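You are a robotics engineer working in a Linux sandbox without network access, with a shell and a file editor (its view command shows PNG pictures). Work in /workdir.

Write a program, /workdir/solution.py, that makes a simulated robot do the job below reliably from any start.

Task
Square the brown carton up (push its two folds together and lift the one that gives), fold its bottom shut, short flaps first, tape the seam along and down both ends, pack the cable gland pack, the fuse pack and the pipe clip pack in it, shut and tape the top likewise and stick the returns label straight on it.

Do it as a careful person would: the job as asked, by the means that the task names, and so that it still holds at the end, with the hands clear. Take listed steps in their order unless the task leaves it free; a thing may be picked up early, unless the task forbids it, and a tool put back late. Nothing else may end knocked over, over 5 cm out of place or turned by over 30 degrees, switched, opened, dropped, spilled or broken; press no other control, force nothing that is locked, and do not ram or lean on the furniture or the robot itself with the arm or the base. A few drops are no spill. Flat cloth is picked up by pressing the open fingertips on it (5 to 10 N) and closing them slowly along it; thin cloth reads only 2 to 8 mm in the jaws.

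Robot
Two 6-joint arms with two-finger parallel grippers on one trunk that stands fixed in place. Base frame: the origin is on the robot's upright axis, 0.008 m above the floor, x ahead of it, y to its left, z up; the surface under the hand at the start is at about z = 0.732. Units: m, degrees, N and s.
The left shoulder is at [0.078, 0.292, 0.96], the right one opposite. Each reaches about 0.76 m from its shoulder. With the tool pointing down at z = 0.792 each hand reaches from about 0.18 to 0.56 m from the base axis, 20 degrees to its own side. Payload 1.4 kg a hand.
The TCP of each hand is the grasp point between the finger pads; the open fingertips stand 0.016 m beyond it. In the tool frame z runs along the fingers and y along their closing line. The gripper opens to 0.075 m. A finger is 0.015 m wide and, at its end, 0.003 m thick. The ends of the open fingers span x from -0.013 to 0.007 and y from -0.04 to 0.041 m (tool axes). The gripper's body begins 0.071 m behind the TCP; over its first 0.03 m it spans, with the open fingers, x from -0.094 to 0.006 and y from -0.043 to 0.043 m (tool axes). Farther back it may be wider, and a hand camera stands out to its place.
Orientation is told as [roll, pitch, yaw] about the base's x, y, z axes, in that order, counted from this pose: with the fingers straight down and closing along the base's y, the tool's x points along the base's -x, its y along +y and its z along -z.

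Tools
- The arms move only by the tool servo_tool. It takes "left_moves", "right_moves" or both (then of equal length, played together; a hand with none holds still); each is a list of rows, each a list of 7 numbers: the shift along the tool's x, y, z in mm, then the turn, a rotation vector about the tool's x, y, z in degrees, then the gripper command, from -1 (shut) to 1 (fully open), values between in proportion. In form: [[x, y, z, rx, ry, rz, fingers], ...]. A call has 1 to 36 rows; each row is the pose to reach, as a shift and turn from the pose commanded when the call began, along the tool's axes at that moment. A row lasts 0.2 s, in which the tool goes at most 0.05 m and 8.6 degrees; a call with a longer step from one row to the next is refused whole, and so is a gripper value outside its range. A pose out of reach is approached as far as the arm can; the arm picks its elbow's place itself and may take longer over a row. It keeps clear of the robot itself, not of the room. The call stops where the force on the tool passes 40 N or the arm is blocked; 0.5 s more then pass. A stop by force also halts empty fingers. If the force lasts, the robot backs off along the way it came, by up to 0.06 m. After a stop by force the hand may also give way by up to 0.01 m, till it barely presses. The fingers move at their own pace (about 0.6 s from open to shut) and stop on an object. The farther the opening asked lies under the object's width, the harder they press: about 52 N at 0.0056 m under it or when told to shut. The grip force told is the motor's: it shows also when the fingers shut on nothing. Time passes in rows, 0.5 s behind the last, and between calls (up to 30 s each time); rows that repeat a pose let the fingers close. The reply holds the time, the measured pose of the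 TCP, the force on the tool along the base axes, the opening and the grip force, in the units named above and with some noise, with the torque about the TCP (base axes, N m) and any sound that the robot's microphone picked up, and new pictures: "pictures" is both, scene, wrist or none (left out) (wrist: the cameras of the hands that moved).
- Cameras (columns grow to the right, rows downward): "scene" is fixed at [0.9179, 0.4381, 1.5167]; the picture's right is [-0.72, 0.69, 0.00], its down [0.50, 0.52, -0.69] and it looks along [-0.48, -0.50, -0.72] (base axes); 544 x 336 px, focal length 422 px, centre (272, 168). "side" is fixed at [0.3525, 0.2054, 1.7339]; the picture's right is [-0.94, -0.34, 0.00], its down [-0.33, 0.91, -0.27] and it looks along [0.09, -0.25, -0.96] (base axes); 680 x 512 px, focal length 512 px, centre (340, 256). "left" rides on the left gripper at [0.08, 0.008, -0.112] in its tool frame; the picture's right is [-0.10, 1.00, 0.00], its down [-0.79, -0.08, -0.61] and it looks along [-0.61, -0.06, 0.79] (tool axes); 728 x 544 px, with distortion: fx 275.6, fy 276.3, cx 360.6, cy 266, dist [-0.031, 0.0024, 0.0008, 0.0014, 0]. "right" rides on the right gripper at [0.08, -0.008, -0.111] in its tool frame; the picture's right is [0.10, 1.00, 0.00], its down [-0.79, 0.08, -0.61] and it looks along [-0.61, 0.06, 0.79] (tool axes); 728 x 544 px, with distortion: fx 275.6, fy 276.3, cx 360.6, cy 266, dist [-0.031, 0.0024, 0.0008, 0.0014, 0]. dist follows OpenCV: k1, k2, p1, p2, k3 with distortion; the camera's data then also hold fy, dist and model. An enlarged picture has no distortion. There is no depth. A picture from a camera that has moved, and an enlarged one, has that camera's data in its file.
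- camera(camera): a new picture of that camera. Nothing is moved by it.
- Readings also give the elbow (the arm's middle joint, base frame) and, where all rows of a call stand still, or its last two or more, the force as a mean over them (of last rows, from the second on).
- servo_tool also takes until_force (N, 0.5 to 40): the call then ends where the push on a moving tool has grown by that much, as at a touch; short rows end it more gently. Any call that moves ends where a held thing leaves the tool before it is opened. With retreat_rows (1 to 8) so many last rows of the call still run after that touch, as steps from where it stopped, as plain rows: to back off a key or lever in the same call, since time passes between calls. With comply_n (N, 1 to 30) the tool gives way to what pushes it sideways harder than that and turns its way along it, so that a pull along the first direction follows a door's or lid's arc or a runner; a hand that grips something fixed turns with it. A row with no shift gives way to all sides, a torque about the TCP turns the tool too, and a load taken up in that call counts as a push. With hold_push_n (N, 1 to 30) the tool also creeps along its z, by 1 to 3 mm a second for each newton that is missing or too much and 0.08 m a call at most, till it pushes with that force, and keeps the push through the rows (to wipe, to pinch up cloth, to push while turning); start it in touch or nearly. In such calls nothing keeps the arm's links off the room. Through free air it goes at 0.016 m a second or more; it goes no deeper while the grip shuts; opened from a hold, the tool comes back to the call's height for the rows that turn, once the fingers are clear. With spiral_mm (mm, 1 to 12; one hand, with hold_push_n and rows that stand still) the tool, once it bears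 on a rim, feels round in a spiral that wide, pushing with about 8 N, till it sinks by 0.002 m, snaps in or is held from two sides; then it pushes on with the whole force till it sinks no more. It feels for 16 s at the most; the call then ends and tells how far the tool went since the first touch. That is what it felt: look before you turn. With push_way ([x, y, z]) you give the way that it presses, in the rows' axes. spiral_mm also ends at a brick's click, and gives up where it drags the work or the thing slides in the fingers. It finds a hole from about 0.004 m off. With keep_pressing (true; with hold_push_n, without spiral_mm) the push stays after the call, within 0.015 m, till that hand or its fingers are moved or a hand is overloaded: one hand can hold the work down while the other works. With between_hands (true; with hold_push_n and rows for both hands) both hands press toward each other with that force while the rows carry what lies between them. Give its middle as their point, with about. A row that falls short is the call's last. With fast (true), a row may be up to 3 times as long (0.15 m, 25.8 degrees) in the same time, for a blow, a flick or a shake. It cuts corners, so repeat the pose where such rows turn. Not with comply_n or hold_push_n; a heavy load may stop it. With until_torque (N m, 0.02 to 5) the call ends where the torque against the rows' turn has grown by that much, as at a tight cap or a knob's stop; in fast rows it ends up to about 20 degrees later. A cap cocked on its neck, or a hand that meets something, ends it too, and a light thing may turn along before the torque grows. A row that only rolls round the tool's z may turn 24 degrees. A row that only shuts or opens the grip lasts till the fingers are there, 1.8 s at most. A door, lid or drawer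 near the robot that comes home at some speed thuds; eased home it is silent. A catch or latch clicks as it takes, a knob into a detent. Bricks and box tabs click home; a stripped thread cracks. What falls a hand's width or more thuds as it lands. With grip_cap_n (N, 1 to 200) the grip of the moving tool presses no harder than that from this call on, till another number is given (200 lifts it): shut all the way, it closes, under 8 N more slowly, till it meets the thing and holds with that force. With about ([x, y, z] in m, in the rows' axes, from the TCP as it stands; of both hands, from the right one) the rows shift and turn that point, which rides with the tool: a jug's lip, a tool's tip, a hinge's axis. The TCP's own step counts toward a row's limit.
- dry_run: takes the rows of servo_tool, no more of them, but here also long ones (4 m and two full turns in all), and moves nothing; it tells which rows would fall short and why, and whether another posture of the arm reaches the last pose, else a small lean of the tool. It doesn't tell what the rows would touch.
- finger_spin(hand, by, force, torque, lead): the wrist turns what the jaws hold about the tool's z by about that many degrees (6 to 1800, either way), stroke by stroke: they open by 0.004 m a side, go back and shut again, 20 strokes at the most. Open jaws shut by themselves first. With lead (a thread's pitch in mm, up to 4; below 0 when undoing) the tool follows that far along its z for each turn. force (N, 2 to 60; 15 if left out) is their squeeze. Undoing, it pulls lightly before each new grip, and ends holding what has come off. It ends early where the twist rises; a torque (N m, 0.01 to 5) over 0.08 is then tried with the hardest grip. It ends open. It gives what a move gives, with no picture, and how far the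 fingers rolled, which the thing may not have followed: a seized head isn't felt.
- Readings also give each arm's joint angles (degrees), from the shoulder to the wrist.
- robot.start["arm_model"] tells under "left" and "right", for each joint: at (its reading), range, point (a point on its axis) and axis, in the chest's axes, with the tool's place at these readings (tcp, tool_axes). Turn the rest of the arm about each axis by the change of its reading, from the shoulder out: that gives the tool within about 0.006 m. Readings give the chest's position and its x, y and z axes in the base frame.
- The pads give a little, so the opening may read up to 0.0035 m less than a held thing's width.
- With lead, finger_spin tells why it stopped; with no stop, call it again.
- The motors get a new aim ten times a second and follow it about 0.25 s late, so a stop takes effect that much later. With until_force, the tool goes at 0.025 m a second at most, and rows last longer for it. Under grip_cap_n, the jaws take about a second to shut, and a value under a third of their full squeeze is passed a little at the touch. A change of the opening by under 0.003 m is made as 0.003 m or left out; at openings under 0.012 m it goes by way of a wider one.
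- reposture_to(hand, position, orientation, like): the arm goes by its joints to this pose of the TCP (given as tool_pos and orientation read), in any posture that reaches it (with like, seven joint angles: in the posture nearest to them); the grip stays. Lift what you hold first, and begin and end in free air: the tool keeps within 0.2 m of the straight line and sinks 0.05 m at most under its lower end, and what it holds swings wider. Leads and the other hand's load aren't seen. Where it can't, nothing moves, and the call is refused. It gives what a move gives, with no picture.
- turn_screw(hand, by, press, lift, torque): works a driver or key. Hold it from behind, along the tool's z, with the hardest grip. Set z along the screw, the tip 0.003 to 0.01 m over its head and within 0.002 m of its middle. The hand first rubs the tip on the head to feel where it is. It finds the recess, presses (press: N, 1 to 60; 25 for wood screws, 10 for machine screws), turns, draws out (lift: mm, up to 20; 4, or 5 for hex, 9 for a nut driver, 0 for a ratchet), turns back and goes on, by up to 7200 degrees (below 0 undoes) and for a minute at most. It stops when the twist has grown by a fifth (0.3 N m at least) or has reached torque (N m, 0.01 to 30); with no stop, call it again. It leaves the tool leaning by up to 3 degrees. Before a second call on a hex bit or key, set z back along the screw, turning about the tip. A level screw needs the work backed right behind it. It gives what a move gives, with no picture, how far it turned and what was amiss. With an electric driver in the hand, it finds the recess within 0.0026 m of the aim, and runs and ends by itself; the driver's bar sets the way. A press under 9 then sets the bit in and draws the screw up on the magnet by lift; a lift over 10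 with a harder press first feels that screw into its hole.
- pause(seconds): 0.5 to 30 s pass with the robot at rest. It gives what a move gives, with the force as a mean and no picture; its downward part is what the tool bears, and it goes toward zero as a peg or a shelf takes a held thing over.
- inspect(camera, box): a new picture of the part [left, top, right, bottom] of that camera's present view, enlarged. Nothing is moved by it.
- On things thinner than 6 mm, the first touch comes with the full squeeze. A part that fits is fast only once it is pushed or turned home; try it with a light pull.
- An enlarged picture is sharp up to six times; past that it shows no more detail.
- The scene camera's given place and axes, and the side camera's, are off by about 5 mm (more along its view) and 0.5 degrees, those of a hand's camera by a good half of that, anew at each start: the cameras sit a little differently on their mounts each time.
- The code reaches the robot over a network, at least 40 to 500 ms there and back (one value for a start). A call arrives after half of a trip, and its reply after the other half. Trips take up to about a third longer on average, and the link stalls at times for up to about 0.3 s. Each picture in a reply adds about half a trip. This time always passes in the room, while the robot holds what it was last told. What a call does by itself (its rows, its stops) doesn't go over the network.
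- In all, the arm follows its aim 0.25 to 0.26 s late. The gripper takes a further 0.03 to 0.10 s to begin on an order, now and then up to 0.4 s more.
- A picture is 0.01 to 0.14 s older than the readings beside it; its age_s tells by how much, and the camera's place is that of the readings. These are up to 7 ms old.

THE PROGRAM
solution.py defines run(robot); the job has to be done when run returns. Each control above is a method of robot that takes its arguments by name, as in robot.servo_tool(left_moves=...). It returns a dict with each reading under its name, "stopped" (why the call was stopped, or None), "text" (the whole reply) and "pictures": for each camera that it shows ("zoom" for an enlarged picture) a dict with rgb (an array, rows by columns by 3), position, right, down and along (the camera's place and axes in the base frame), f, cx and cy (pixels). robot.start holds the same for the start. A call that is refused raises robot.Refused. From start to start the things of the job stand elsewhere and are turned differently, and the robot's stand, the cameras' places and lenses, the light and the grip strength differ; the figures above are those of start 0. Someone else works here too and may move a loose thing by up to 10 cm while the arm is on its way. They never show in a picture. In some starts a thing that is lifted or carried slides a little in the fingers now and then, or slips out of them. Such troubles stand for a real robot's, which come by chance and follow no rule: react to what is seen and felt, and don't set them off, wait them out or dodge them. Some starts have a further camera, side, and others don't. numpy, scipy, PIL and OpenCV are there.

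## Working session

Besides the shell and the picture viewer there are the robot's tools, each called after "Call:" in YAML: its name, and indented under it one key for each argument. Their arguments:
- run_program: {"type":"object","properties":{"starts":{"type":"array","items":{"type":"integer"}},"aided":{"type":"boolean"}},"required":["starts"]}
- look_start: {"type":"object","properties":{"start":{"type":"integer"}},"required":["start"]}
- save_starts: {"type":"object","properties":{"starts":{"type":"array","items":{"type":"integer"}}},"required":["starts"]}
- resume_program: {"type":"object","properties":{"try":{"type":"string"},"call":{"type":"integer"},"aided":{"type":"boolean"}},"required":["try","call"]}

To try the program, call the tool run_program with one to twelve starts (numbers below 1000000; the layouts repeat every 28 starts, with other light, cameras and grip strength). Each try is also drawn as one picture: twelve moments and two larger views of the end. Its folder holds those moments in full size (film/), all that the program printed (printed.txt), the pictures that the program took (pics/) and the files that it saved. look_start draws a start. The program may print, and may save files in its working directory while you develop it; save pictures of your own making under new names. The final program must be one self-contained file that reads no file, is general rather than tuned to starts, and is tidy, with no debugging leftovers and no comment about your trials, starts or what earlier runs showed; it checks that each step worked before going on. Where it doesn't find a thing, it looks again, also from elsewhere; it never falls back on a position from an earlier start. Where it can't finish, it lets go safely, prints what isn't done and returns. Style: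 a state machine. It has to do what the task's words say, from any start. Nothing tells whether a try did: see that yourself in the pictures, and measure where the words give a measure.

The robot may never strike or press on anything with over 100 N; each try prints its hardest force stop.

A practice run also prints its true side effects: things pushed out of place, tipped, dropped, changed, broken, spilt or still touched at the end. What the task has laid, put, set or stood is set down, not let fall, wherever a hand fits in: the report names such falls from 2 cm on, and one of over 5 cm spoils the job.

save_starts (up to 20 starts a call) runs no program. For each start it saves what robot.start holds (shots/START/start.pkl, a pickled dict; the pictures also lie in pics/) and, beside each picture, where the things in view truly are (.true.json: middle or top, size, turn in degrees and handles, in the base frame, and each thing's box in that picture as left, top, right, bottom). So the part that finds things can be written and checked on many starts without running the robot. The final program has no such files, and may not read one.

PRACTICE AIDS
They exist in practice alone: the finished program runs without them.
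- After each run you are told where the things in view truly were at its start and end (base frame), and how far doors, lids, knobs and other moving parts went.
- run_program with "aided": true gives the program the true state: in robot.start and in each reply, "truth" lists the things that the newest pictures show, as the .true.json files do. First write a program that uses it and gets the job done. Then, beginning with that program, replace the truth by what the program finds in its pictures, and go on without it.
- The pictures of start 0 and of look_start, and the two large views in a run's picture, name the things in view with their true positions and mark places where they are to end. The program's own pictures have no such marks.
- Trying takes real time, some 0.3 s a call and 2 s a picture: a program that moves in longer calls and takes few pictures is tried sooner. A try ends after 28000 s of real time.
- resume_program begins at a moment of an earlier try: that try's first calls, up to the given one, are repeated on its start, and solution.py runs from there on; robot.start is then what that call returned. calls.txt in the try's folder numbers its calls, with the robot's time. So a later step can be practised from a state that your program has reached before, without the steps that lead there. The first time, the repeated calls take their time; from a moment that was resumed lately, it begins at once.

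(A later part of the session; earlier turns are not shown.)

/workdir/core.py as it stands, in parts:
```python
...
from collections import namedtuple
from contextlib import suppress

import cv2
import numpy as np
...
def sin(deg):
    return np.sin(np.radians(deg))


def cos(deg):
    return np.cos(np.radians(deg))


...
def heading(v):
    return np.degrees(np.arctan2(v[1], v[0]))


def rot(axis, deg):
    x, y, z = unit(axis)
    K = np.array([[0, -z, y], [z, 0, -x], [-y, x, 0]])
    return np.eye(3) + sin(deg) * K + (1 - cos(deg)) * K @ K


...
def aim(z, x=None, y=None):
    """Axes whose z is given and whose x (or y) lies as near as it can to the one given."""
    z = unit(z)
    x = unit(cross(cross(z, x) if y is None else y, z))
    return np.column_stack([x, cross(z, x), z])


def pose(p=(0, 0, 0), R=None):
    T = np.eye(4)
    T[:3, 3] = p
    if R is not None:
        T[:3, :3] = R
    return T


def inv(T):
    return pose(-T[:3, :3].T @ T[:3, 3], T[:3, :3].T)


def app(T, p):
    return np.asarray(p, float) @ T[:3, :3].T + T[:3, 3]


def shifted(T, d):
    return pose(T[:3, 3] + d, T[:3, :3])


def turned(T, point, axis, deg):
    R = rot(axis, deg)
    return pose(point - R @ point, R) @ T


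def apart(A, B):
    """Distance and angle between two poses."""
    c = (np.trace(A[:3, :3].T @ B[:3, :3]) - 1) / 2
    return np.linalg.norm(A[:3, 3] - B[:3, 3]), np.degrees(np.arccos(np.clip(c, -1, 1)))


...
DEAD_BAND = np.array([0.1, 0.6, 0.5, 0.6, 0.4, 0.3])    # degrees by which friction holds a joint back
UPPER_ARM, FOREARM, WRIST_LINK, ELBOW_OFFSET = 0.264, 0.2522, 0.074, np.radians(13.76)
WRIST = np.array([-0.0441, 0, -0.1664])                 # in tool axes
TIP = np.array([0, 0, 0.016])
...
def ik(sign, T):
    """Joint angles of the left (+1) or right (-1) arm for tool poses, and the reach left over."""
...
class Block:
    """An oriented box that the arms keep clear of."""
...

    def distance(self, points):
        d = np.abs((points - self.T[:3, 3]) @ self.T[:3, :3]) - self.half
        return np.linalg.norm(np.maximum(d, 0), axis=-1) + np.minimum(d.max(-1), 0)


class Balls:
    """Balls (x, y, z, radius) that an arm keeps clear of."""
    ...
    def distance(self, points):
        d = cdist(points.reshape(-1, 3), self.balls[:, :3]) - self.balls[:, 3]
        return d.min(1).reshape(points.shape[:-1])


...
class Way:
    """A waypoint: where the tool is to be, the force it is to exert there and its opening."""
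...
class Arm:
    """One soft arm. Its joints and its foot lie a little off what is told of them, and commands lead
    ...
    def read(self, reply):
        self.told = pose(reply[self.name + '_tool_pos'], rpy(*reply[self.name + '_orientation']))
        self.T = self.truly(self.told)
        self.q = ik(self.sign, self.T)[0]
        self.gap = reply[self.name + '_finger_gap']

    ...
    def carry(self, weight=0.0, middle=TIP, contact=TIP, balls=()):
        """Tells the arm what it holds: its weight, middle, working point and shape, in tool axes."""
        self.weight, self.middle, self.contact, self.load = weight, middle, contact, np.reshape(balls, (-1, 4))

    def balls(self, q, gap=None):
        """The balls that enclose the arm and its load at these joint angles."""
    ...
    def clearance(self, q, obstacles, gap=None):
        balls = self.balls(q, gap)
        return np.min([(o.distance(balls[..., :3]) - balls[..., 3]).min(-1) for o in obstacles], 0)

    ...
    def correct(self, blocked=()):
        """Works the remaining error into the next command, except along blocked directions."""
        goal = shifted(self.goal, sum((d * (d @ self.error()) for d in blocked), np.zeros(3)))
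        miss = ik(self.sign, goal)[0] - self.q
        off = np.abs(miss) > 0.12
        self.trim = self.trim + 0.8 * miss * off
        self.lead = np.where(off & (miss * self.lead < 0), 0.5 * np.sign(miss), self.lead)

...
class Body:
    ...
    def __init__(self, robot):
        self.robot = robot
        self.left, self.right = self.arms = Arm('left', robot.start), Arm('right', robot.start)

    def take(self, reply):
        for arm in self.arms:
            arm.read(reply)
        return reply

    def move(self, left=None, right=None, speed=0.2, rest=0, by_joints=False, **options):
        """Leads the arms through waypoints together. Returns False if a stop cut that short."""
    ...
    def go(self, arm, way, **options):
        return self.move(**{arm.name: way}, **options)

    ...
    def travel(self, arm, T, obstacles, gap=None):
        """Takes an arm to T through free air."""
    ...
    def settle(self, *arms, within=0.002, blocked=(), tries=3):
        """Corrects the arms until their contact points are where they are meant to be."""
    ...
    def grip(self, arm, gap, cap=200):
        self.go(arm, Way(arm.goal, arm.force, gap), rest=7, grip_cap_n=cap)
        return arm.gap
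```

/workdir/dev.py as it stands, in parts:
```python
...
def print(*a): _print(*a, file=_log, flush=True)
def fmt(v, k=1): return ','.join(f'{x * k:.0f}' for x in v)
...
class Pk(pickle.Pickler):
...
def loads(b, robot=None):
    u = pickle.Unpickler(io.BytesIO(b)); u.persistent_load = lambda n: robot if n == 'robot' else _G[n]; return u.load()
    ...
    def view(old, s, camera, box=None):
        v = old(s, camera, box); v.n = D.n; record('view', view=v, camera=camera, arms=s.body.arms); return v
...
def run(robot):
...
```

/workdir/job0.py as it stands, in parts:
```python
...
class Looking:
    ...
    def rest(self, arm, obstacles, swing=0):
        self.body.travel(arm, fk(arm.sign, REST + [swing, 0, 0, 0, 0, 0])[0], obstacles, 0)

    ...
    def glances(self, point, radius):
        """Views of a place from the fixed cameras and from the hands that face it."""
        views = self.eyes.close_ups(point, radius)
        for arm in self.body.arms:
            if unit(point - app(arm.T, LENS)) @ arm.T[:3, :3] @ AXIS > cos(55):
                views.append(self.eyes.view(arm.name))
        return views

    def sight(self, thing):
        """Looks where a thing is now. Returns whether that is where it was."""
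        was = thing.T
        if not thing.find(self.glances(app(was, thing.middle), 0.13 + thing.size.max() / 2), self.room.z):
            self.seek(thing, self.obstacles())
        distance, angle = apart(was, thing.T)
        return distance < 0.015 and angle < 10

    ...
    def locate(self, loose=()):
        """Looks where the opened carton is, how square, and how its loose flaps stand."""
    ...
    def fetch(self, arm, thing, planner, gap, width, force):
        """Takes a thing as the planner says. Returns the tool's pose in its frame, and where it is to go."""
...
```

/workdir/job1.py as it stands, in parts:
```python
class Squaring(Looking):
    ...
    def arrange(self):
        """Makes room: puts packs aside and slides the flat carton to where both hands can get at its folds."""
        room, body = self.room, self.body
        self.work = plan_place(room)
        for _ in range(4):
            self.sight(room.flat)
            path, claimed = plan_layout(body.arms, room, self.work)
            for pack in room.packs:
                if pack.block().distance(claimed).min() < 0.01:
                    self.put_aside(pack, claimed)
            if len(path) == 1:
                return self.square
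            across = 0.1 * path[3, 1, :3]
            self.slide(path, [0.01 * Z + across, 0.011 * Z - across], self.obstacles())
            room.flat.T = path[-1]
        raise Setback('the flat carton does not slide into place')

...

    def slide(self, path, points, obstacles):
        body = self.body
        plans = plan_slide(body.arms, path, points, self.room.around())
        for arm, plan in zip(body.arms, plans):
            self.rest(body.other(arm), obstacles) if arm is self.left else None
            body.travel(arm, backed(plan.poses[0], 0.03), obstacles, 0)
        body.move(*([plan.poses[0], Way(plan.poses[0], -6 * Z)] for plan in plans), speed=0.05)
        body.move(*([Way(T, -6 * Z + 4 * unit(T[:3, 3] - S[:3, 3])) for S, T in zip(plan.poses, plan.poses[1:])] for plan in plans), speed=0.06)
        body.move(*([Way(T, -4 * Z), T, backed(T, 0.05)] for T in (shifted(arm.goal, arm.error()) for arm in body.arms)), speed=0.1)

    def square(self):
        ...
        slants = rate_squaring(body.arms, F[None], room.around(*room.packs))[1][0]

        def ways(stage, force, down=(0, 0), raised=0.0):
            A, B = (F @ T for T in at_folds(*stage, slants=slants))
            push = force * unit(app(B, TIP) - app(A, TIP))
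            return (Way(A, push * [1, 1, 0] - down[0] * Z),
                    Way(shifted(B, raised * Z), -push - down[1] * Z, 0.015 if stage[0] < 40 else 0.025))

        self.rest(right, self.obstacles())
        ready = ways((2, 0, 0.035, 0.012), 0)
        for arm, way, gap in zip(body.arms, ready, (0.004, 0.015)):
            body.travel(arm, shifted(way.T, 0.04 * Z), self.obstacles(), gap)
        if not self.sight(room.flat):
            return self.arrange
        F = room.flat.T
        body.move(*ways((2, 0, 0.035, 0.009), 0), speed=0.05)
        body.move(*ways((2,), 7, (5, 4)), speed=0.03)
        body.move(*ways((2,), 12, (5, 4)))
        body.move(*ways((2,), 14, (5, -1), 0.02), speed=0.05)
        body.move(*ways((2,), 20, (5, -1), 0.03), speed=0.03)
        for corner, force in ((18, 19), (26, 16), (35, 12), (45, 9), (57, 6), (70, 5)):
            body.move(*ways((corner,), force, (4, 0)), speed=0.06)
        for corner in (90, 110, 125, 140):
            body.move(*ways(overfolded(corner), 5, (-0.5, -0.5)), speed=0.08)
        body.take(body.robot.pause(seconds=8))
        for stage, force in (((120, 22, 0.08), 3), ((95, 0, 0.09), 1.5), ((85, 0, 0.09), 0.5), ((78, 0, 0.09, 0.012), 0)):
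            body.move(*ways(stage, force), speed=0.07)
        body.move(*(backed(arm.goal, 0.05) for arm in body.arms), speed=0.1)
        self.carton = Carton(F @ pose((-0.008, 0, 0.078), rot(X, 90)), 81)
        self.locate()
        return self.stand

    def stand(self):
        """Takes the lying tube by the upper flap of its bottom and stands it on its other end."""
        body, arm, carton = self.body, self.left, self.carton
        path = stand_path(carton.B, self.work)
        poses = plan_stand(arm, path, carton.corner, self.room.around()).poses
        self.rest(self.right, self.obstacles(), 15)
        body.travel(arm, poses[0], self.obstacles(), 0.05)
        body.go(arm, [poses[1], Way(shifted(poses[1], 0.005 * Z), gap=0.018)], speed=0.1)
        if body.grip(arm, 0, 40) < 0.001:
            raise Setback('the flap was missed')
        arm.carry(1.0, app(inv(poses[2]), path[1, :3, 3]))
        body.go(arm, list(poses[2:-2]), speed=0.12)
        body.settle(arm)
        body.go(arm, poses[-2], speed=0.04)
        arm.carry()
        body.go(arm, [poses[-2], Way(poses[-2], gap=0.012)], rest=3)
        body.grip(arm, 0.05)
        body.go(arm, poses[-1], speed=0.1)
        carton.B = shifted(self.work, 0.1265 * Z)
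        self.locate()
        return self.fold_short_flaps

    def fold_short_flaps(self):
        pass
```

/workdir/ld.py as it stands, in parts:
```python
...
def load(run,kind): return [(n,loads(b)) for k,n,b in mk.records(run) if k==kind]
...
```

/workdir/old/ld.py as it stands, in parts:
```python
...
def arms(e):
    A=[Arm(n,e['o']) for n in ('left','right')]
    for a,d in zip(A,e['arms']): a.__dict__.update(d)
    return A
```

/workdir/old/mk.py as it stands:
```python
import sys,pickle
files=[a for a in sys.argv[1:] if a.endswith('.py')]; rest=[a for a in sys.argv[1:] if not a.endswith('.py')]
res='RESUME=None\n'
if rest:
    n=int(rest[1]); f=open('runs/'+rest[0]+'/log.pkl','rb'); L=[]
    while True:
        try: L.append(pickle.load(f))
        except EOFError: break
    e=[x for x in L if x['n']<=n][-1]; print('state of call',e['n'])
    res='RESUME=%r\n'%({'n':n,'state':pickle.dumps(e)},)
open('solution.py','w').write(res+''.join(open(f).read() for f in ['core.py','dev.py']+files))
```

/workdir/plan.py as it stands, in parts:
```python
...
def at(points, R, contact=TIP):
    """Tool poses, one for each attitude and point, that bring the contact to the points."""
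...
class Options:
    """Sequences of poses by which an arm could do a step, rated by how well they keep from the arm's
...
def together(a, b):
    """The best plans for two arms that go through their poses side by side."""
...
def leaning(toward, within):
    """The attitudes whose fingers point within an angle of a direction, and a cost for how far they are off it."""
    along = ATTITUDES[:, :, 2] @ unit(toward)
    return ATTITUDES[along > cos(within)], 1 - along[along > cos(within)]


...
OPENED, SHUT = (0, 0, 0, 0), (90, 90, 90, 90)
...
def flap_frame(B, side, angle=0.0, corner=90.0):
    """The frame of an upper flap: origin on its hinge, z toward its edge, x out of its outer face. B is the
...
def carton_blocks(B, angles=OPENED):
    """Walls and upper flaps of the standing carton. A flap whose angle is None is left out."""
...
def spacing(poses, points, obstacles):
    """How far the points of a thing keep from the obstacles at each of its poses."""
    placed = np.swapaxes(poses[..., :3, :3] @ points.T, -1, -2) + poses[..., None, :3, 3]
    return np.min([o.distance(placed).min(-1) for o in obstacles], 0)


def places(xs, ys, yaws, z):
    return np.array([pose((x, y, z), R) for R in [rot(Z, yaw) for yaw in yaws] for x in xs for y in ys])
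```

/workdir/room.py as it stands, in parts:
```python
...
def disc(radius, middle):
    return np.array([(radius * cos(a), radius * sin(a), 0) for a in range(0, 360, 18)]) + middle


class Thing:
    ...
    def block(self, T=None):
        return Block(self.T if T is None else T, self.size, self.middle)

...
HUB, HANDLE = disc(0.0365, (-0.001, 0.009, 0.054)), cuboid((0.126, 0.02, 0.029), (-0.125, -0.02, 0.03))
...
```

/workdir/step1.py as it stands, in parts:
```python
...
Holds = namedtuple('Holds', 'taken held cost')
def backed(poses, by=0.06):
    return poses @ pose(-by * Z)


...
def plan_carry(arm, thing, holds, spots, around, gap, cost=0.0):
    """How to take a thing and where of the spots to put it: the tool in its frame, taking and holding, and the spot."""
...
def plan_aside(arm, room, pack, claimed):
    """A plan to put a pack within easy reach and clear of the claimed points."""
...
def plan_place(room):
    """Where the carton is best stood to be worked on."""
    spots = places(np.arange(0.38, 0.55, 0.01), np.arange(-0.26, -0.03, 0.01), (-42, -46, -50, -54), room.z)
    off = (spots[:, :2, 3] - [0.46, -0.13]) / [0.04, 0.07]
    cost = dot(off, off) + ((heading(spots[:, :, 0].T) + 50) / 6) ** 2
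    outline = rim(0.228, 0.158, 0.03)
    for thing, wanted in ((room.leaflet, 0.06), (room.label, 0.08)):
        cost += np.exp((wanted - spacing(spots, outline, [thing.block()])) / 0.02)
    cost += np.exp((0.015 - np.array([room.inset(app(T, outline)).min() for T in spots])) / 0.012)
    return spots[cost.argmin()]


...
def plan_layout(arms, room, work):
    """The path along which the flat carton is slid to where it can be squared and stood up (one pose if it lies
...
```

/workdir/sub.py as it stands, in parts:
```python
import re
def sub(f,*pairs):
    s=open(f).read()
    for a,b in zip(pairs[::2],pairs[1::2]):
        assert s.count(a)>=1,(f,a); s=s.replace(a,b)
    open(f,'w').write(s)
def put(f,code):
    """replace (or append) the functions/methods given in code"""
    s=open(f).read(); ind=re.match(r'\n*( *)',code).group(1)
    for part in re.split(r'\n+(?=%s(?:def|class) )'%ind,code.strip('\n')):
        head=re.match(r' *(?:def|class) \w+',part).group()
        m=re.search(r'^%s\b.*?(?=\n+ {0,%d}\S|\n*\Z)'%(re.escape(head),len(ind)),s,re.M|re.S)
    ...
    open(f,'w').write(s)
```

```bash
cd /workdir && export OMP_NUM_THREADS=1 && cat > step2.py <<'E'


# ---------------------------------------------------------------- folding the flaps

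def short_gap(angle):
    return np.interp(angle, [60, 100], [0.05, 0])


def short_poses(B, side, R, angles):
    """A tool pushes a short flap in with the pad of its outer finger."""
    poses = at([app(flap_frame(B, side, a), [0.003, 0, 0.057]) + 0.008 * B[:3, 1] for a in angles], R)
    outer = np.sign(R[..., 1] @ flap_frame(B, side)[:3, 0])[..., None] * R[..., 1]
    poses[..., :3, 3] -= outer[..., None, :] * short_gap(angles)[:, None] / 2
    return poses


def plan_shorts(arms, B, around):
    options, angles = [], (0, 60, 90, 115)
    obstacles = [around + carton_blocks(B, (None, 0, None, 0))] * (len(angles) + 1)
    for arm, side in zip(arms, (2, 0)):
        out = flap_frame(B, side)[:3, 0]
        R, off = leaning(-Z - 0.5 * out, 55)
        keep = (np.abs(R[:, :, 1] @ out) > 0.65) & (R[:, :, 2] @ out < 0.2)
        poses = short_poses(B, side, R[keep], angles)
        options.append(Options(arm, np.concatenate([backed(poses[:, :1], 0.04), poses], 1), obstacles, short_gap((0, *angles)),
                               (2 * off + 3 * (R[:, :, 0] @ out) ** 2)[keep]))
    return together(*options)


Stride = namedtuple('Stride', 'angle gap inward up')
STRIDES = [Stride(15, 0.065, 0.022, 0.10), Stride(15, 0.065, 0.022, 0.03), Stride(15, 0.065, 0.02, 0),
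           Stride(35, 0.035, 0.011, 0), Stride(60, 0.01, 0.007, 0.002)]


def astride(B, pitch, stride):
    """The jaws lie on both sides of the far long flap's end, the inner fingertip on the short flap."""
    H = flap_frame(B, 1, stride.angle)
    R = aim(cos(pitch) * B[:3, 0] - sin(pitch) * H[:3, 2], x=-H[:3, 2] - B[:3, 0])
    inner = app(B, [-0.078, 0.075 - stride.inward, 0.051 + stride.up])
    return at(inner + stride.gap / 2 * H[:3, 0], R, TIP + 0.01 * X)[0]


def plan_far_flap(arms, B, around):
    """The left hand folds the far long flap, and both hands keep a short flap down under it."""
    def scene(short, far=0):
        return around + carton_blocks(B, (short, far, short, 0))

    R, off = leaning(-Z, 65)
    return together(Options(arms[0], [[astride(B, pitch, stride) for stride in STRIDES] for pitch in range(10, 61, 5)],
                            [scene(70), scene(70), scene(92), scene(92, None), scene(92, None)], [s.gap for s in STRIDES]),
                    Options(arms[1], at([app(B, [0.065, -0.02, 0.049 + up]) for up in (0.1, 0.04, 0, 0, 0)], R),
                            [scene(70), scene(70), scene(92), scene(92, 30), scene(92, 55)], 0, 2 * off))


def on_near_flap(B, angle, off=0.003):
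    return app(flap_frame(B, 3, angle), [off, -0.005, 0.061])


def plan_near_flap(arm, B, around, other):
    R, off = leaning(B[:3, 1] - Z, 45)
    points = [on_near_flap(B, 0, 0.03)] + [on_near_flap(B, angle) for angle in (0, 45, 90)]
    return Options(arm, at(points, R), [around + carton_blocks(B, (90, 58, 90, a)) for a in (0, 0, 45, 90)], 0, 2 * off).best(other)


def plan_cover(arm, B, around, other):
    """Two fingertips, one on each long flap, hold the carton shut."""
    ways = [(pitch, yaw) for pitch in range(30, 66, 5) for yaw in range(-30, 31, 10)]
    R = np.array([rot(Z, yaw) @ aim(cos(pitch) * B[:3, 0] - sin(pitch) * Z, x=-B[:3, 0] - Z) for pitch, yaw in ways])
    poses = at([app(B, [-0.06, 0.04, 0.125]), app(B, [-0.06, 0, 0.0535])], R, TIP + 0.01 * X)
    return Options(arm, poses, [around + carton_blocks(B, SHUT)] * 2, 0.044,
                   np.array([(yaw / 30) ** 2 + ((pitch - 50) / 30) ** 2 for pitch, yaw in ways])).best(other)
E
cat > step3.py <<'E'


# ---------------------------------------------------------------- the tape gun

ROLLER, GUN_WEIGHT, HANDLE_WIDTH = np.array([0.105, -0.0555, 0.029]), 4.3, 0.022
GUN_BALLS = np.array([(0.03 * cos(a), 0.009 + 0.03 * sin(a), 0.029, 0.031) for a in range(0, 360, 60)]
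                     + [(0.07, -0.04, 0.029, 0.028), (0.092, -0.05, 0.015, 0.016), (0.092, -0.05, 0.043, 0.016)]
                     + [(x, -0.02, 0.029, 0.018) for x in (-0.08, -0.11, -0.14, -0.17)])
ON_WALL, ON_TOP, LEG = 0.1255, 0.064, -0.003        # the roller's axis in the carton's frame


def gun_hold(tilt, facing):
    return pose([-0.085, -0.02, 0.02], aim(sin(tilt) * X - cos(tilt) * Z, y=-facing * Y))


WORKING_HOLD = gun_hold(20, 1)


def moving_holds():
    ways = [(tilt, roll) for tilt in range(-20, 51, 10) for roll in (-16, -8, 0, 8, 16)]
    held = np.array([gun_hold(tilt, -1) for tilt, _ in ways])
    return Holds(np.array([turned(T, T[:3, 3], X, roll) for T, (_, roll) in zip(held, ways)]), held,
                 np.array([((tilt - 15) / 40) ** 2 + (roll / 10) ** 2 for tilt, roll in ways]))


def load_gun(arm, held):
    H = inv(held)
    arm.carry(GUN_WEIGHT, app(H, [0, -0.01, 0.029]), app(H, ROLLER), np.column_stack([app(H, GUN_BALLS[:, :3]), GUN_BALLS[:, 3]]))
    return arm


def gun_at(B, x, z, pitch):
    """The gun with its roller at a place in the plane of the seam and its handle leading to the left."""
    return B @ at(x * X + z * Z, aim(-Y, x=cos(45 - pitch) * X - sin(45 - pitch) * Z), ROLLER)[0]


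def plan_park(arm, room, work):
    """A plan to lay the gun beside the carton, turned so that the arm can take it in the working hold."""
    spots = places(np.arange(0.26, 0.62, 0.02), np.arange(-0.68, -0.3, 0.02), range(10, 91, 10), room.z)
    around = room.around(room.gun) + [Block(work, (0.3, 0.2, 0.5))]
    outline = np.vstack([disc(0.055, (0, 0.009, 0.02)), ROLLER, HANDLE])
    inset = np.array([room.inset(app(T, [(0, 0, 0), ROLLER, (-0.1, -0.02, 0)])).min() for T in spots])
    cost = (np.exp((0.03 - spacing(spots, outline, around[1:])) / 0.02) + np.exp((0.03 - inset) / 0.015)
            + np.exp((-0.55 - app(inv(room.edge), spots[:, :3, 3])[:, 1]) / 0.02))
    poses = spots @ WORKING_HOLD
    cost = Options(arm, np.stack([backed(poses), poses], 1), [around] * 2, 0.05, cost).rating
    best = np.argsort(cost)[:150]
    return plan_carry(arm, room.gun, moving_holds(), spots[best], around, 0.05, cost[best])


def gun_balls(arm, B, stations):
    """The balls of the arm with the gun at some stations of its run."""
    poses = np.array([gun_at(B, *station) @ WORKING_HOLD for station in stations])
    return load_gun(copy(arm), WORKING_HOLD).balls(ik(arm.sign, poses)[0], HANDLE_WIDTH).reshape(1, -1, 4)


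def plan_steady(arms, B, around):
    """A left fingertip holds the carton down while the roller presses on its left end."""
    R, off = leaning(-Z, 72)
    spots = [app(B, [x, 0.06, 0.0525]) for x in (-0.09, -0.04, 0.02)]
    options = Options(arms[0], at(spots, R).reshape(-1, 1, 4, 4), [around + carton_blocks(B, SHUT)], 0, np.repeat(off, len(spots)), 1000)
    return options.best(gun_balls(arms[1], B, [(-0.128, ON_TOP, 5), (-ON_WALL, LEG, 5)]))
E
cat > job2.py <<'E'


class Folding(Squaring):
    """Folding the flaps of whichever end is up."""

    def fold_short_flaps(self):
        """Both hands push them in at once, and past level, since they spring back."""
        body, B = self.body, self.locate((0, 2))
        plans = plan_shorts(body.arms, B, self.room.around())
        self.bring([plan.poses[0] for plan in plans], (0.05, 0.05))
        for angle in (0, 20, 40, 60, 75, 90, 102, 114):
            body.move(*(Way(short_poses(B, side, plan.poses[0, :3, :3], [angle])[0],
                            -min(4.5, angle / 10) * flap_frame(B, side, angle)[:3, 0], short_gap(angle))
                        for plan, side in zip(plans, (2, 0))), speed=0.08)
        body.wait(8)
        body.move(*([short_poses(B, side, plan.poses[0, :3, :3], [angle])[0] for angle in (90, 65)] for plan, side in zip(plans, (2, 0))), speed=0.08)
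        body.move(*(backed(arm.goal, 0.08) for arm in body.arms), speed=0.1)
        self.carton.upper = (68, 0, 68, 0)
        return self.fold_long_flaps

    def fold_long_flaps(self):
        """The far flap goes half way and keeps the short ones down while the near one is shut. Then it follows,
        and the left hand stays on both."""
        body, (left, right), B, around = self.body, self.body.arms, self.locate((1, 3)), self.room.around()
        fold, hold = plan_far_flap(body.arms, B, around)
        push = plan_near_flap(right, B, around, fold.balls[-1])
        cover = plan_cover(left, B, around, gun_balls(right, B, [(0.03, ON_TOP, -18)])).poses[-1]
        self.bring([fold.poses[0], hold.poses[0]], (STRIDES[0].gap, 0))
        for stride, mine, other in list(zip(STRIDES, fold.poses, hold.poses))[1:]:
            down = -3 * Z * (stride.up < 0.01)
            body.move(Way(mine, down, stride.gap), Way(other, down), speed=0.08)
        body.grip(left, 0, 25)
        pinch = fold.poses[-1]
        body.move(Way(pinch, -6 * Z), hold.poses[0], speed=0.1)
        body.travel(right, push.poses[0], around + carton_blocks(B, (90, 58, 90, 0)), 0)
        body.go(right, push.poses[1], speed=0.06)
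        body.settle(right, blocked=[B[:3, 1]])
        left.carry(contact=app(inv(pinch) @ B, [-0.005, 0.06, 0.06]))
        for angle, force in ((3, 4), (8, 7), (15, 9), (25, 10), (35, 10), (50, 9), (65, 8), (80, 8), (90, 9)):
            force = -force * flap_frame(B, 3, angle)[:3, 0]
            body.move(Way(pinch, -3 * Z - force * [1, 1, 0]), Way(at(on_near_flap(B, angle), push.poses[0, :3, :3])[0], force), speed=0.06)
        left.carry()
        H = flap_frame(B, 1, 40)
        eased = turned(pinch, H[:3, 3], H[:3, 1], 22)
        body.move([Way(eased, gap=0.008), Way(shifted(eased, 0.01 * H[:3, 0] + 0.008 * Z), gap=0.05)],
                  Way(push.poses[-1], -13 * Z), speed=0.06, rest=2)
        body.go(left, backed(left.goal, 0.07), speed=0.1)

        def pressing(angle):
            spot = [0.003, 0.06, 0.054]
            return shifted(cover, app(flap_frame(B, 1, angle), spot) - app(flap_frame(B, 1, 90), spot))

        body.travel(left, shifted(pressing(15), 0.04 * Z), around + carton_blocks(B, (90, 35, 90, 90)), 0.044)
        for angle, force in ((15, 0), (35, 2), (45, 7), (58, 9), (72, 9), (90, 10)):
            body.go(left, Way(pressing(angle), -force * flap_frame(B, 1, angle)[:3, 0]), speed=0.08)
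        body.move(Way(cover, -17 * Z), push.poses[-1], speed=0.05)
        body.go(right, backed(push.poses[-1], 0.08))
        self.carton.upper = SHUT
        return self.take_gun
E
cat > job3.py <<'E'


class Taping(Folding):
    """Taping the seam of whichever end is up."""

    def turn_gun(self):
        """The wrist cannot take the gun in the working hold as it lies, so it is first laid down turned."""
        self.home = self.room.gun.T
        self.shift_gun(lambda: plan_park(self.right, self.room, self.work))
        self.park = self.room.gun.T
        return self.fold_short_flaps

    def shift_gun(self, planner):
        held, spot = self.fetch(self.right, self.room.gun, planner, 0.05, HANDLE_WIDTH, 200)
        self.body.go(load_gun(self.right, held), shifted(self.room.gun.T @ held, 0.02 * Z), speed=0.08)
        self.lay_gun(held, spot)

    def lay_gun(self, held, spot):
        gun = self.room.gun
        self.body.travel(self.right, shifted(spot @ held, 0.025 * Z), self.obstacles(gun))
        gun.T = spot
        self.put(self.right, spot @ held, 0.05)
        self.sight(gun)

    def take_gun(self):
        gun, B = self.room.gun, self.locate()
        self.fetch(self.right, gun, lambda: (WORKING_HOLD, WORKING_HOLD, None), 0.05, HANDLE_WIDTH, 200)
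        self.held = WORKING_HOLD
        self.body.go(load_gun(self.right, self.held), shifted(self.right.goal, 0.04 * Z), speed=0.08)
        self.body.travel(self.right, gun_at(B, 0.16, LEG, -35) @ self.held, self.obstacles(gun))
        self.eyes.view('right')
        return self.tape

    def roll(self, stations, pitch, force=0.0, toward=None):
        """Leads the roller through stations (x, z) of the carton's frame, pressing toward a direction of that frame."""
        B, arm = self.carton.B, self.right
        normals = [] if toward is None else [B[:3, :3] @ toward]
        for x, z in stations:
            arm.correct(normals)
            self.body.go(arm, Way(gun_at(B, x, z, pitch) @ self.held, force * sum(normals, 0 * Z)), speed=0.03)

    def tape(self):
        body, B = self.body, self.carton.B
        self.roll([(0.14, LEG), (0.134, LEG)], -35)
        self.roll([(ON_WALL, LEG)], -35, 3, -X)
        self.roll([(ON_WALL, z) for z in np.linspace(LEG, 0.042, 7)], -35, 5.5, -X)
        self.roll([(ON_WALL, 0.05)], -35, 1.5, -X)
        self.roll([(0.128, 0.06), (0.127, 0.069), (0.122, 0.072)], -35)
        self.roll([(0.114, 0.072)], -26)
        self.roll([(0.106, 0.069)], -18)
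        self.roll([(0.104, ON_TOP)], -18, 3, -Z)
        self.roll([(x, ON_TOP) for x in np.linspace(0.104, 0.028, 8)], -18, 6.5, -Z)
        self.glances(B[:3, 3], 0.2)
        body.go(self.left, [self.left.goal, backed(self.left.goal, 0.06)], speed=0.06)
        self.rest(self.left, self.obstacles(self.room.gun))
        return self.tape_on

    def tape_on(self):
        body, B = self.body, self.locate()
        self.roll([(x, ON_TOP) for x in np.linspace(0.016, -0.104, 11)], -18, 6.5, -Z)
        self.roll([(-0.108, ON_TOP)], -18, 1.5, -Z)
        self.roll([(-0.114, 0.07)], -12)
        self.roll([(-0.126, 0.069)], -4)
        self.roll([(-0.133, 0.06), (-0.133, 0.045)], 5)
        steady = plan_steady(body.arms, B, self.room.around(self.room.gun)).poses[0]
        body.travel(self.left, backed(steady, 0.03), self.obstacles(self.room.gun), 0)
        body.go(self.left, [steady, Way(steady, -14 * Z)], speed=0.04)
        self.roll([(-ON_WALL, 0.044)], 5, 2.5, X)
        self.roll([(-ON_WALL, z) for z in np.linspace(0.044, LEG, 7)], 5, 5.5, X)
        self.roll([(-ON_WALL, LEG)], 5, 0, X)
        self.glances(B[:3, 3], 0.2)
        return self.cut

    def cut(self):
        body = self.body
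        for x in np.arange(0.14, 0.26, 0.02):
            self.roll([(-x, LEG)], 5)
            if 'snap' in body.heard:
                break
        body.go(self.left, [self.left.goal, backed(self.left.goal, 0.05)], speed=0.06)
        self.rest(self.left, self.obstacles(self.room.gun))
        self.lay_gun(self.held, self.park)
        self.locate()
E
python3 - <<'E'
from sub import *
sub('core.py','from contextlib import suppress\n','from contextlib import suppress\nfrom copy import copy\n',
"            arm.read(reply)\n        return reply","            arm.read(reply)\n        self.heard = ' '.join(re.findall('heard: (.*)', reply['text']))\n        return reply",
"        self.robot = robot\n","        self.robot, self.heard = robot, ''\n",
"self.trim = self.trim + 0.8 * miss * off","self.trim = np.clip(self.trim + 0.8 * miss * off, -MOST_TRIM, MOST_TRIM)",
"UPPER_ARM, FOREARM, WRIST_LINK, ELBOW","MOST_TRIM = np.array([2, 2, 2, 7, 7, 7])\nUPPER_ARM, FOREARM, WRIST_LINK, ELBOW")
put('core.py','''
    def wait(self, seconds):
        self.take(self.robot.pause(seconds=seconds))
''')
put('job0.py','''
    def bring(self, poses, gaps):
        """Takes both arms to their poses, the left one first."""
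        body, obstacles = self.body, self.obstacles()
        if self.left.clearance(ik(1, poses[0])[0], [Balls(self.right.balls(self.right.q))]) < 0.05:
            self.rest(self.right, obstacles, 10)
        for arm, T, gap in zip(body.arms, poses, gaps):
            body.travel(arm, T, obstacles, gap)
''')
sub('job1.py','''        for arm, plan in zip(body.arms, plans):
            self.rest(body.other(arm), obstacles) if arm is self.left else None
            body.travel(arm, backed(plan.poses[0], 0.03), obstacles, 0)
''','''        self.bring([backed(plan.poses[0], 0.03) for plan in plans], (0, 0))
''','points, obstacles):','points):',' - across], self.obstacles())',' - across])',
'''        self.rest(right, self.obstacles())
        ready = ways((2, 0, 0.035, 0.012), 0)
        for arm, way, gap in zip(body.arms, ready, (0.004, 0.015)):
            body.travel(arm, shifted(way.T, 0.04 * Z), self.obstacles(), gap)
''','''        self.bring([shifted(way.T, 0.04 * Z) for way in ways((2, 0, 0.035, 0.012), 0)], (0.004, 0.015))
''','body.take(body.robot.pause(seconds=8))','body.wait(8)','''        return self.fold_short_flaps

    def fold_short_flaps(self):
        pass
''','''        return self.turn_gun
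''')
sub('step1.py',"cost += np.exp((0.015 - np.array([room.inset(app(T, outline)).min() for T in spots])) / 0.012)","cost += np.exp((0.115 - room.inset(spots[:, :3, 3])) / 0.015)")
E
cat > t.py <<'E'
exec(open('ld.py').read())
L=loads(open('lay.pkl','rb').read()); d=pickle.load(open('shots/0/start.pkl','rb')); A=[Arm(n,d) for n in('left','right')]
for s,r in L.items():
    W=plan_place(r); tx=fmt(W[:2,3],100)+',%.0f '%heading(W[:,0])
    try:
        P,cl=plan_layout(A,r,W)
        for p in r.packs:
            if p.block().distance(cl).min()<.01: p.T=plan_aside(A[0],r,p,cl)[2]
        tx+='G'; t,h,r.gun.T=plan_park(A[1],r,W); tx+=fmt(r.gun.T[:2,3],100)+',%.0f r%.0f'%(heading(r.gun.T[:,0]),apart(t,h)[1])
        for z in (.1265,.0525):
            B=shifted(W,z*Z); O=r.around(); tx+=' /'
            for f in (lambda:plan_shorts(A,B,O),lambda:plan_far_flap(A,B,O),lambda:[plan_near_flap(A[1],B,O,p[0].balls[-1])],lambda:[plan_cover(A[0],B,O,gun_balls(A[1],B,[(.03,ON_TOP,-18)]))],lambda:[plan_steady(A,B,O)]):
                try: p=f(); tx+=' %.0f'%max(q.cost for q in p)
                except Setback: tx+=' X'
    except Setback as e: tx+=str(e)
    print(s,tx)
E
python3 t.py
```

```text
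0 46,-13,-50 G40,-50,40 r0 / 4 2 0 2 1 / 3 2 0 2 1
1 47,-13,-50 G50,-52,40 r0 / 4 2 0 2 1 / 3 2 0 2 1
2 46,-13,-50 G38,-48,40 r0 / 4 2 0 2 1 / 3 2 0 2 1
3 45,-15,-50 G44,-52,40 r0 / 4 2 0 2 1 / 3 2 0 2 1
4 46,-13,-50 G40,-50,40 r0 / 4 2 0 2 1 / 3 2 0 2 1
5 46,-13,-50 G46,-52,40 r0 / 4 2 0 2 1 / 3 2 0 2 1
6 46,-13,-50 G50,-52,40 r0 / 4 2 0 2 1 / 3 2 0 2 1
7 45,-14,-50 G46,-52,40 r0 / 4 2 0 2 1 / 3 2 0 2 1
8 41,-11,-50 G26,-60,10 r0 / 3 2 0 2 1 / 3 2 0 2 1
9 47,-13,-50 G56,-44,50 r0 / 4 2 0 2 1 / 3 2 0 2 1
10 45,-14,-50 G46,-52,40 r0 / 4 2 0 2 1 / 3 2 0 2 1
11 46,-13,-50 G38,-48,40 r0 / 4 2 0 2 1 / 3 2 0 2 1
12 44,-12,-50 G44,-50,40 r0 / 4 2 0 2 1 / 3 2 0 2 1
13 46,-13,-50 G50,-46,50 r0 / 4 2 0 2 1 / 3 2 0 2 1
14 46,-13,-50 G50,-54,40 r16 / 4 2 0 2 1 / 3 2 0 2 1
15 45,-13,-50 G48,-52,40 r0 / 4 2 0 2 1 / 3 2 0 2 1
16 46,-14,-50 G48,-52,40 r0 / 4 2 0 2 1 / 3 2 0 2 1
17 46,-13,-50 G44,-50,40 r0 / 4 2 0 2 1 / 3 2 0 2 1
18 46,-13,-50 G38,-48,40 r0 / 4 2 0 2 1 / 3 2 0 2 1
19 43,-14,-50 G48,-52,40 r0 / 4 2 0 2 1 / 3 2 0 2 1
20 46,-13,-50 G50,-46,50 r0 / 4 2 0 2 1 / 3 2 0 2 1
21 45,-12,-50 G44,-52,40 r0 / 4 2 0 2 1 / 3 2 0 2 1
22 44,-12,-50 G50,-52,40 r0 / 4 2 0 2 1 / 3 2 0 2 1
23 46,-13,-50 G44,-46,50 r0 / 4 2 0 2 1 / 3 2 0 2 1
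24 46,-13,-50 G36,-54,30 r0 / 4 2 0 2 1 / 3 2 0 2 1
25 45,-14,-50 G36,-52,30 r0 / 4 2 0 2 1 / 3 2 0 2 1
26 44,-15,-50 G32,-48,30 r0 / 4 2 0 2 1 / 3 2 0 2 1
27 51,-17,-50 G46,-52,40 r0 / 4 2 0 2 2 / 4 2 0 2 1
```

```bash
cd /workdir && python3 mk.py && python3 -c "import solution" && cat > lg <<'E'
#!/bin/bash
# lg run from_state [to_state] : log lines between states
awk -v a="$2" -v b="${3:-zzz}" '/^= /{if($3==a)p=1; if($3==b&&p)exit} p' runs/$1*/log.txt | grep -v ' travel ' | sed -E 's/^ +//; s/ (fold_[a-z_]+|stand|square|roll|tape) ([lr]) / \2 /; s/ +$//; s/ t90$//; s/wall /w/; s/bf=//g' | cut -c1-${W:-150}
E
chmod +x lg
```

```text
(no output)
```

Call:
run_program:
  starts: [47,27]
  aided: true

```text
start 47: the program ran to its end; ended at 462 s after 275 calls; force stops 0; side effects: pk carton back bottom is still touched; pk carton front bottom is still touched; picture: runs/066_start47/film.png
truly, at the start (base frame, m): brown carton middle [0.483, -0.108, 0.741], turned -93.0 degrees; cable gland pack middle [0.333, 0.147, 0.759], turned -81.0 degrees; brown carton inside top [0.438, -0.106, 0.818], turned -93.0 degrees; fuse pack middle [0.45, 0.123, 0.749], turned -141.0 degrees; pipe clip pack middle [0.387, 0.307, 0.758], turned -129.0 degrees; returns label middle [0.557, 0.201, 0.814], turned -91.0 degrees; brown carton left bottom flap middle [0.399, -0.069, 0.747], turned to 0.0 degrees (shut 90.0, open 0.0); brown carton front bottom flap middle [0.394, -0.104, 0.741], turned to 0.0 degrees (shut 90.0, open 0.0); brown carton back bottom flap middle [0.387, -0.254, 0.75], turned to 0.0 degrees (shut 90.0, open 0.0); brown carton left wall middle [0.484, -0.073, 0.747], turned to 2.0 degrees (shut 90.0, open 0.0); brown carton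 right bottom flap middle [0.389, -0.289, 0.744], turned to -0.0 degrees (shut 90.0, open 0.0); brown carton back wall middle [0.476, -0.258, 0.75], turned to 178.0 degrees (shut 90.0, open 0.0); brown carton right wall middle [0.474, -0.293, 0.744], turned to 2.0 degrees (shut 90.0, open 0.0); brown carton left top flap middle [0.569, -0.077, 0.747], turned to 0.0 degrees (shut 90.0, open 0.0); brown carton front top flap middle [0.571, -0.112, 0.741], turned to 0.0 degrees (shut 90.0, open 0.0); brown carton back top flap middle [0.565, -0.262, 0.75], turned to 0.0 degrees (shut 90.0, open 0.0)
truly, at the end (base frame, m): brown carton middle [0.404, -0.186, 0.866], turned -31.0 degrees; cable gland pack middle [0.333, 0.147, 0.759], turned -81.0 degrees; brown carton inside top [0.443, -0.12, 0.91], turned -31.0 degrees; fuse pack middle [0.45, 0.123, 0.749], turned -141.0 degrees; pipe clip pack middle [0.387, 0.307, 0.758], turned -129.0 degrees; returns label middle [0.557, 0.201, 0.814], turned -91.0 degrees; brown carton left bottom flap middle [0.382, -0.084, 0.912], turned to 90.0 degrees (shut 90.0, open 0.0); brown carton left wall middle [0.35, -0.064, 0.865], turned to 87.9 degrees (shut 90.0, open 0.0); brown carton front bottom flap middle [0.423, -0.153, 0.916], turned to 90.3 degrees (shut 90.0, open 0.0); brown carton back bottom flap middle [0.468, -0.089, 0.916], turned to 90.3 degrees (shut 90.0, open 0.0); brown carton back wall middle [0.487, -0.057, 0.865], turned to 92.1 degrees (shut 90.0, open 0.0); brown carton right bottom flap middle [0.509, -0.158, 0.912], turned to 90.0 degrees (shut 90.0, open 0.0); brown carton left top flap middle [0.35, -0.064, 0.78], turned to 1.3 degrees (shut 90.0, open 0.0); brown carton back top flap middle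 [0.484, -0.061, 0.777], turned to 7.7 degrees (shut 90.0, open 0.0); brown carton front top flap middle [0.405, -0.184, 0.777], turned to 3.7 degrees (shut 90.0, open 0.0); brown carton right wall middle [0.541, -0.179, 0.865], turned to 87.9 degrees (shut 90.0, open 0.0)
truly, parts that move: brown carton left bottom flap turns from 90 (shut) to 0 (open) degrees: 0 at the start, 0 to 128.7 on the way, 90 at the end; brown carton front bottom flap turns from 90 (shut) to 0 (open) degrees: 0 at the start, 0 to 90.4 on the way, 90.3 at the end; brown carton back bottom flap turns from 90 (shut) to 0 (open) degrees: 0 at the start, -7.4 to 90.3 on the way, 90.3 at the end; brown carton left wall turns from 90 (shut) to 0 (open) degrees: 2 at the start, 2 to 135 on the way, 87.9 at the end; brown carton right bottom flap turns from 90 (shut) to 0 (open) degrees: -0 at the start, -0 to 118.3 on the way, 90 at the end; brown carton back wall turns from 90 (shut) to 0 (open) degrees: 178 at the start, 45 to 178 on the way, 92.1 at the end; brown carton right wall turns from 90 (shut) to 0 (open) degrees: 2 at the start, 2 to 135 on the way, 87.9 at the end; brown carton left top flap turns from 90 (shut) to 0 (open) degrees: 0 at the start, 0 to 1.4 on the way, 1.3 at the end

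start 27: the program ran to its end; ended at 125 s after 77 calls; force stops 0; side effects: none; picture: runs/066_start27/film.png
truly, at the start (base frame, m): brown carton middle [0.542, -0.238, 0.752], turned -95.0 degrees; cable gland pack middle [0.532, -0.008, 0.77], turned -179.0 degrees; brown carton inside top [0.498, -0.233, 0.828], turned -95.0 degrees; fuse pack middle [0.696, 0.016, 0.76], turned 58.0 degrees; pipe clip pack middle [0.721, 0.153, 0.769], turned 104.0 degrees; returns label middle [0.78, -0.043, 0.825], turned -106.0 degrees; brown carton front bottom flap middle [0.454, -0.229, 0.752], turned to 0.0 degrees (shut 90.0, open 0.0); brown carton left bottom flap middle [0.461, -0.194, 0.758], turned to 0.0 degrees (shut 90.0, open 0.0); brown carton back bottom flap middle [0.439, -0.378, 0.761], turned to 0.0 degrees (shut 90.0, open 0.0); brown carton left wall middle [0.545, -0.203, 0.758], turned to 2.0 degrees (shut 90.0, open 0.0); brown carton back wall middle [0.528, -0.387, 0.761], turned to 178.0 degrees (shut 90.0, open 0.0); brown carton left top flap middle [0.63, -0.211, 0.758], turned to 0.0 degrees (shut 90.0, open 0.0); brown carton front top flap middle [0.631, -0.246, 0.752], turned to 0.0 degrees (shut 90.0, open 0.0); brown carton back top flap middle [0.616, -0.395, 0.761], turned to 0.0 degrees (shut 90.0, open 0.0)
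truly, at the end (base frame, m): cable gland pack middle [0.604, 0.28, 0.77], turned -150.0 degrees; brown carton inside top [0.498, -0.233, 0.828], turned -95.0 degrees; fuse pack middle [0.696, 0.016, 0.76], turned 58.0 degrees; pipe clip pack middle [0.721, 0.153, 0.769], turned 104.0 degrees; returns label middle [0.78, -0.043, 0.825], turned -106.0 degrees; brown carton back bottom flap middle [0.439, -0.378, 0.761], turned to 0.0 degrees (shut 90.0, open 0.0); brown carton front bottom flap middle [0.454, -0.229, 0.752], turned to 0.0 degrees (shut 90.0, open 0.0); brown carton back wall middle [0.528, -0.387, 0.761], turned to 178.0 degrees (shut 90.0, open 0.0); brown carton left bottom flap middle [0.461, -0.194, 0.758], turned to 0.0 degrees (shut 90.0, open 0.0); label feeder middle [0.805, -0.05, 0.787], turned -106.0 degrees; brown carton left wall middle [0.545, -0.203, 0.758], turned to 2.0 degrees (shut 90.0, open 0.0); blue tape gun middle [0.486, -0.641, 0.779], turned -6.0 degrees; brown carton back top flap middle [0.616, -0.395, 0.761], turned to 0.0 degrees (shut 90.0, open 0.0)
truly, parts that move: brown carton front bottom flap turns from 90 (shut) to 0 (open) degrees: 0 at the start, 0 to 0 on the way, 0 at the end; brown carton left bottom flap turns from 90 (shut) to 0 (open) degrees: 0 at the start, 0 to 0 on the way, 0 at the end; brown carton back bottom flap turns from 90 (shut) to 0 (open) degrees: 0 at the start, 0 to 0 on the way, 0 at the end; brown carton left wall turns from 90 (shut) to 0 (open) degrees: 2 at the start, 2 to 2 on the way, 2 at the end; brown carton back wall turns from 90 (shut) to 0 (open) degrees: 178 at the start, 178 to 178 on the way, 178 at the end; brown carton left top flap turns from 90 (shut) to 0 (open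) degrees: 0 at the start, 0 to 0 on the way, 0 at the end; brown carton front top flap turns from 90 (shut) to 0 (open) degrees: 0 at the start, 0 to 0 on the way, 0 at the end; brown carton back top flap turns from 90 (shut) to 0 (open) degrees: 0 at the start, 0 to 0 on the way, 0 at the end
```

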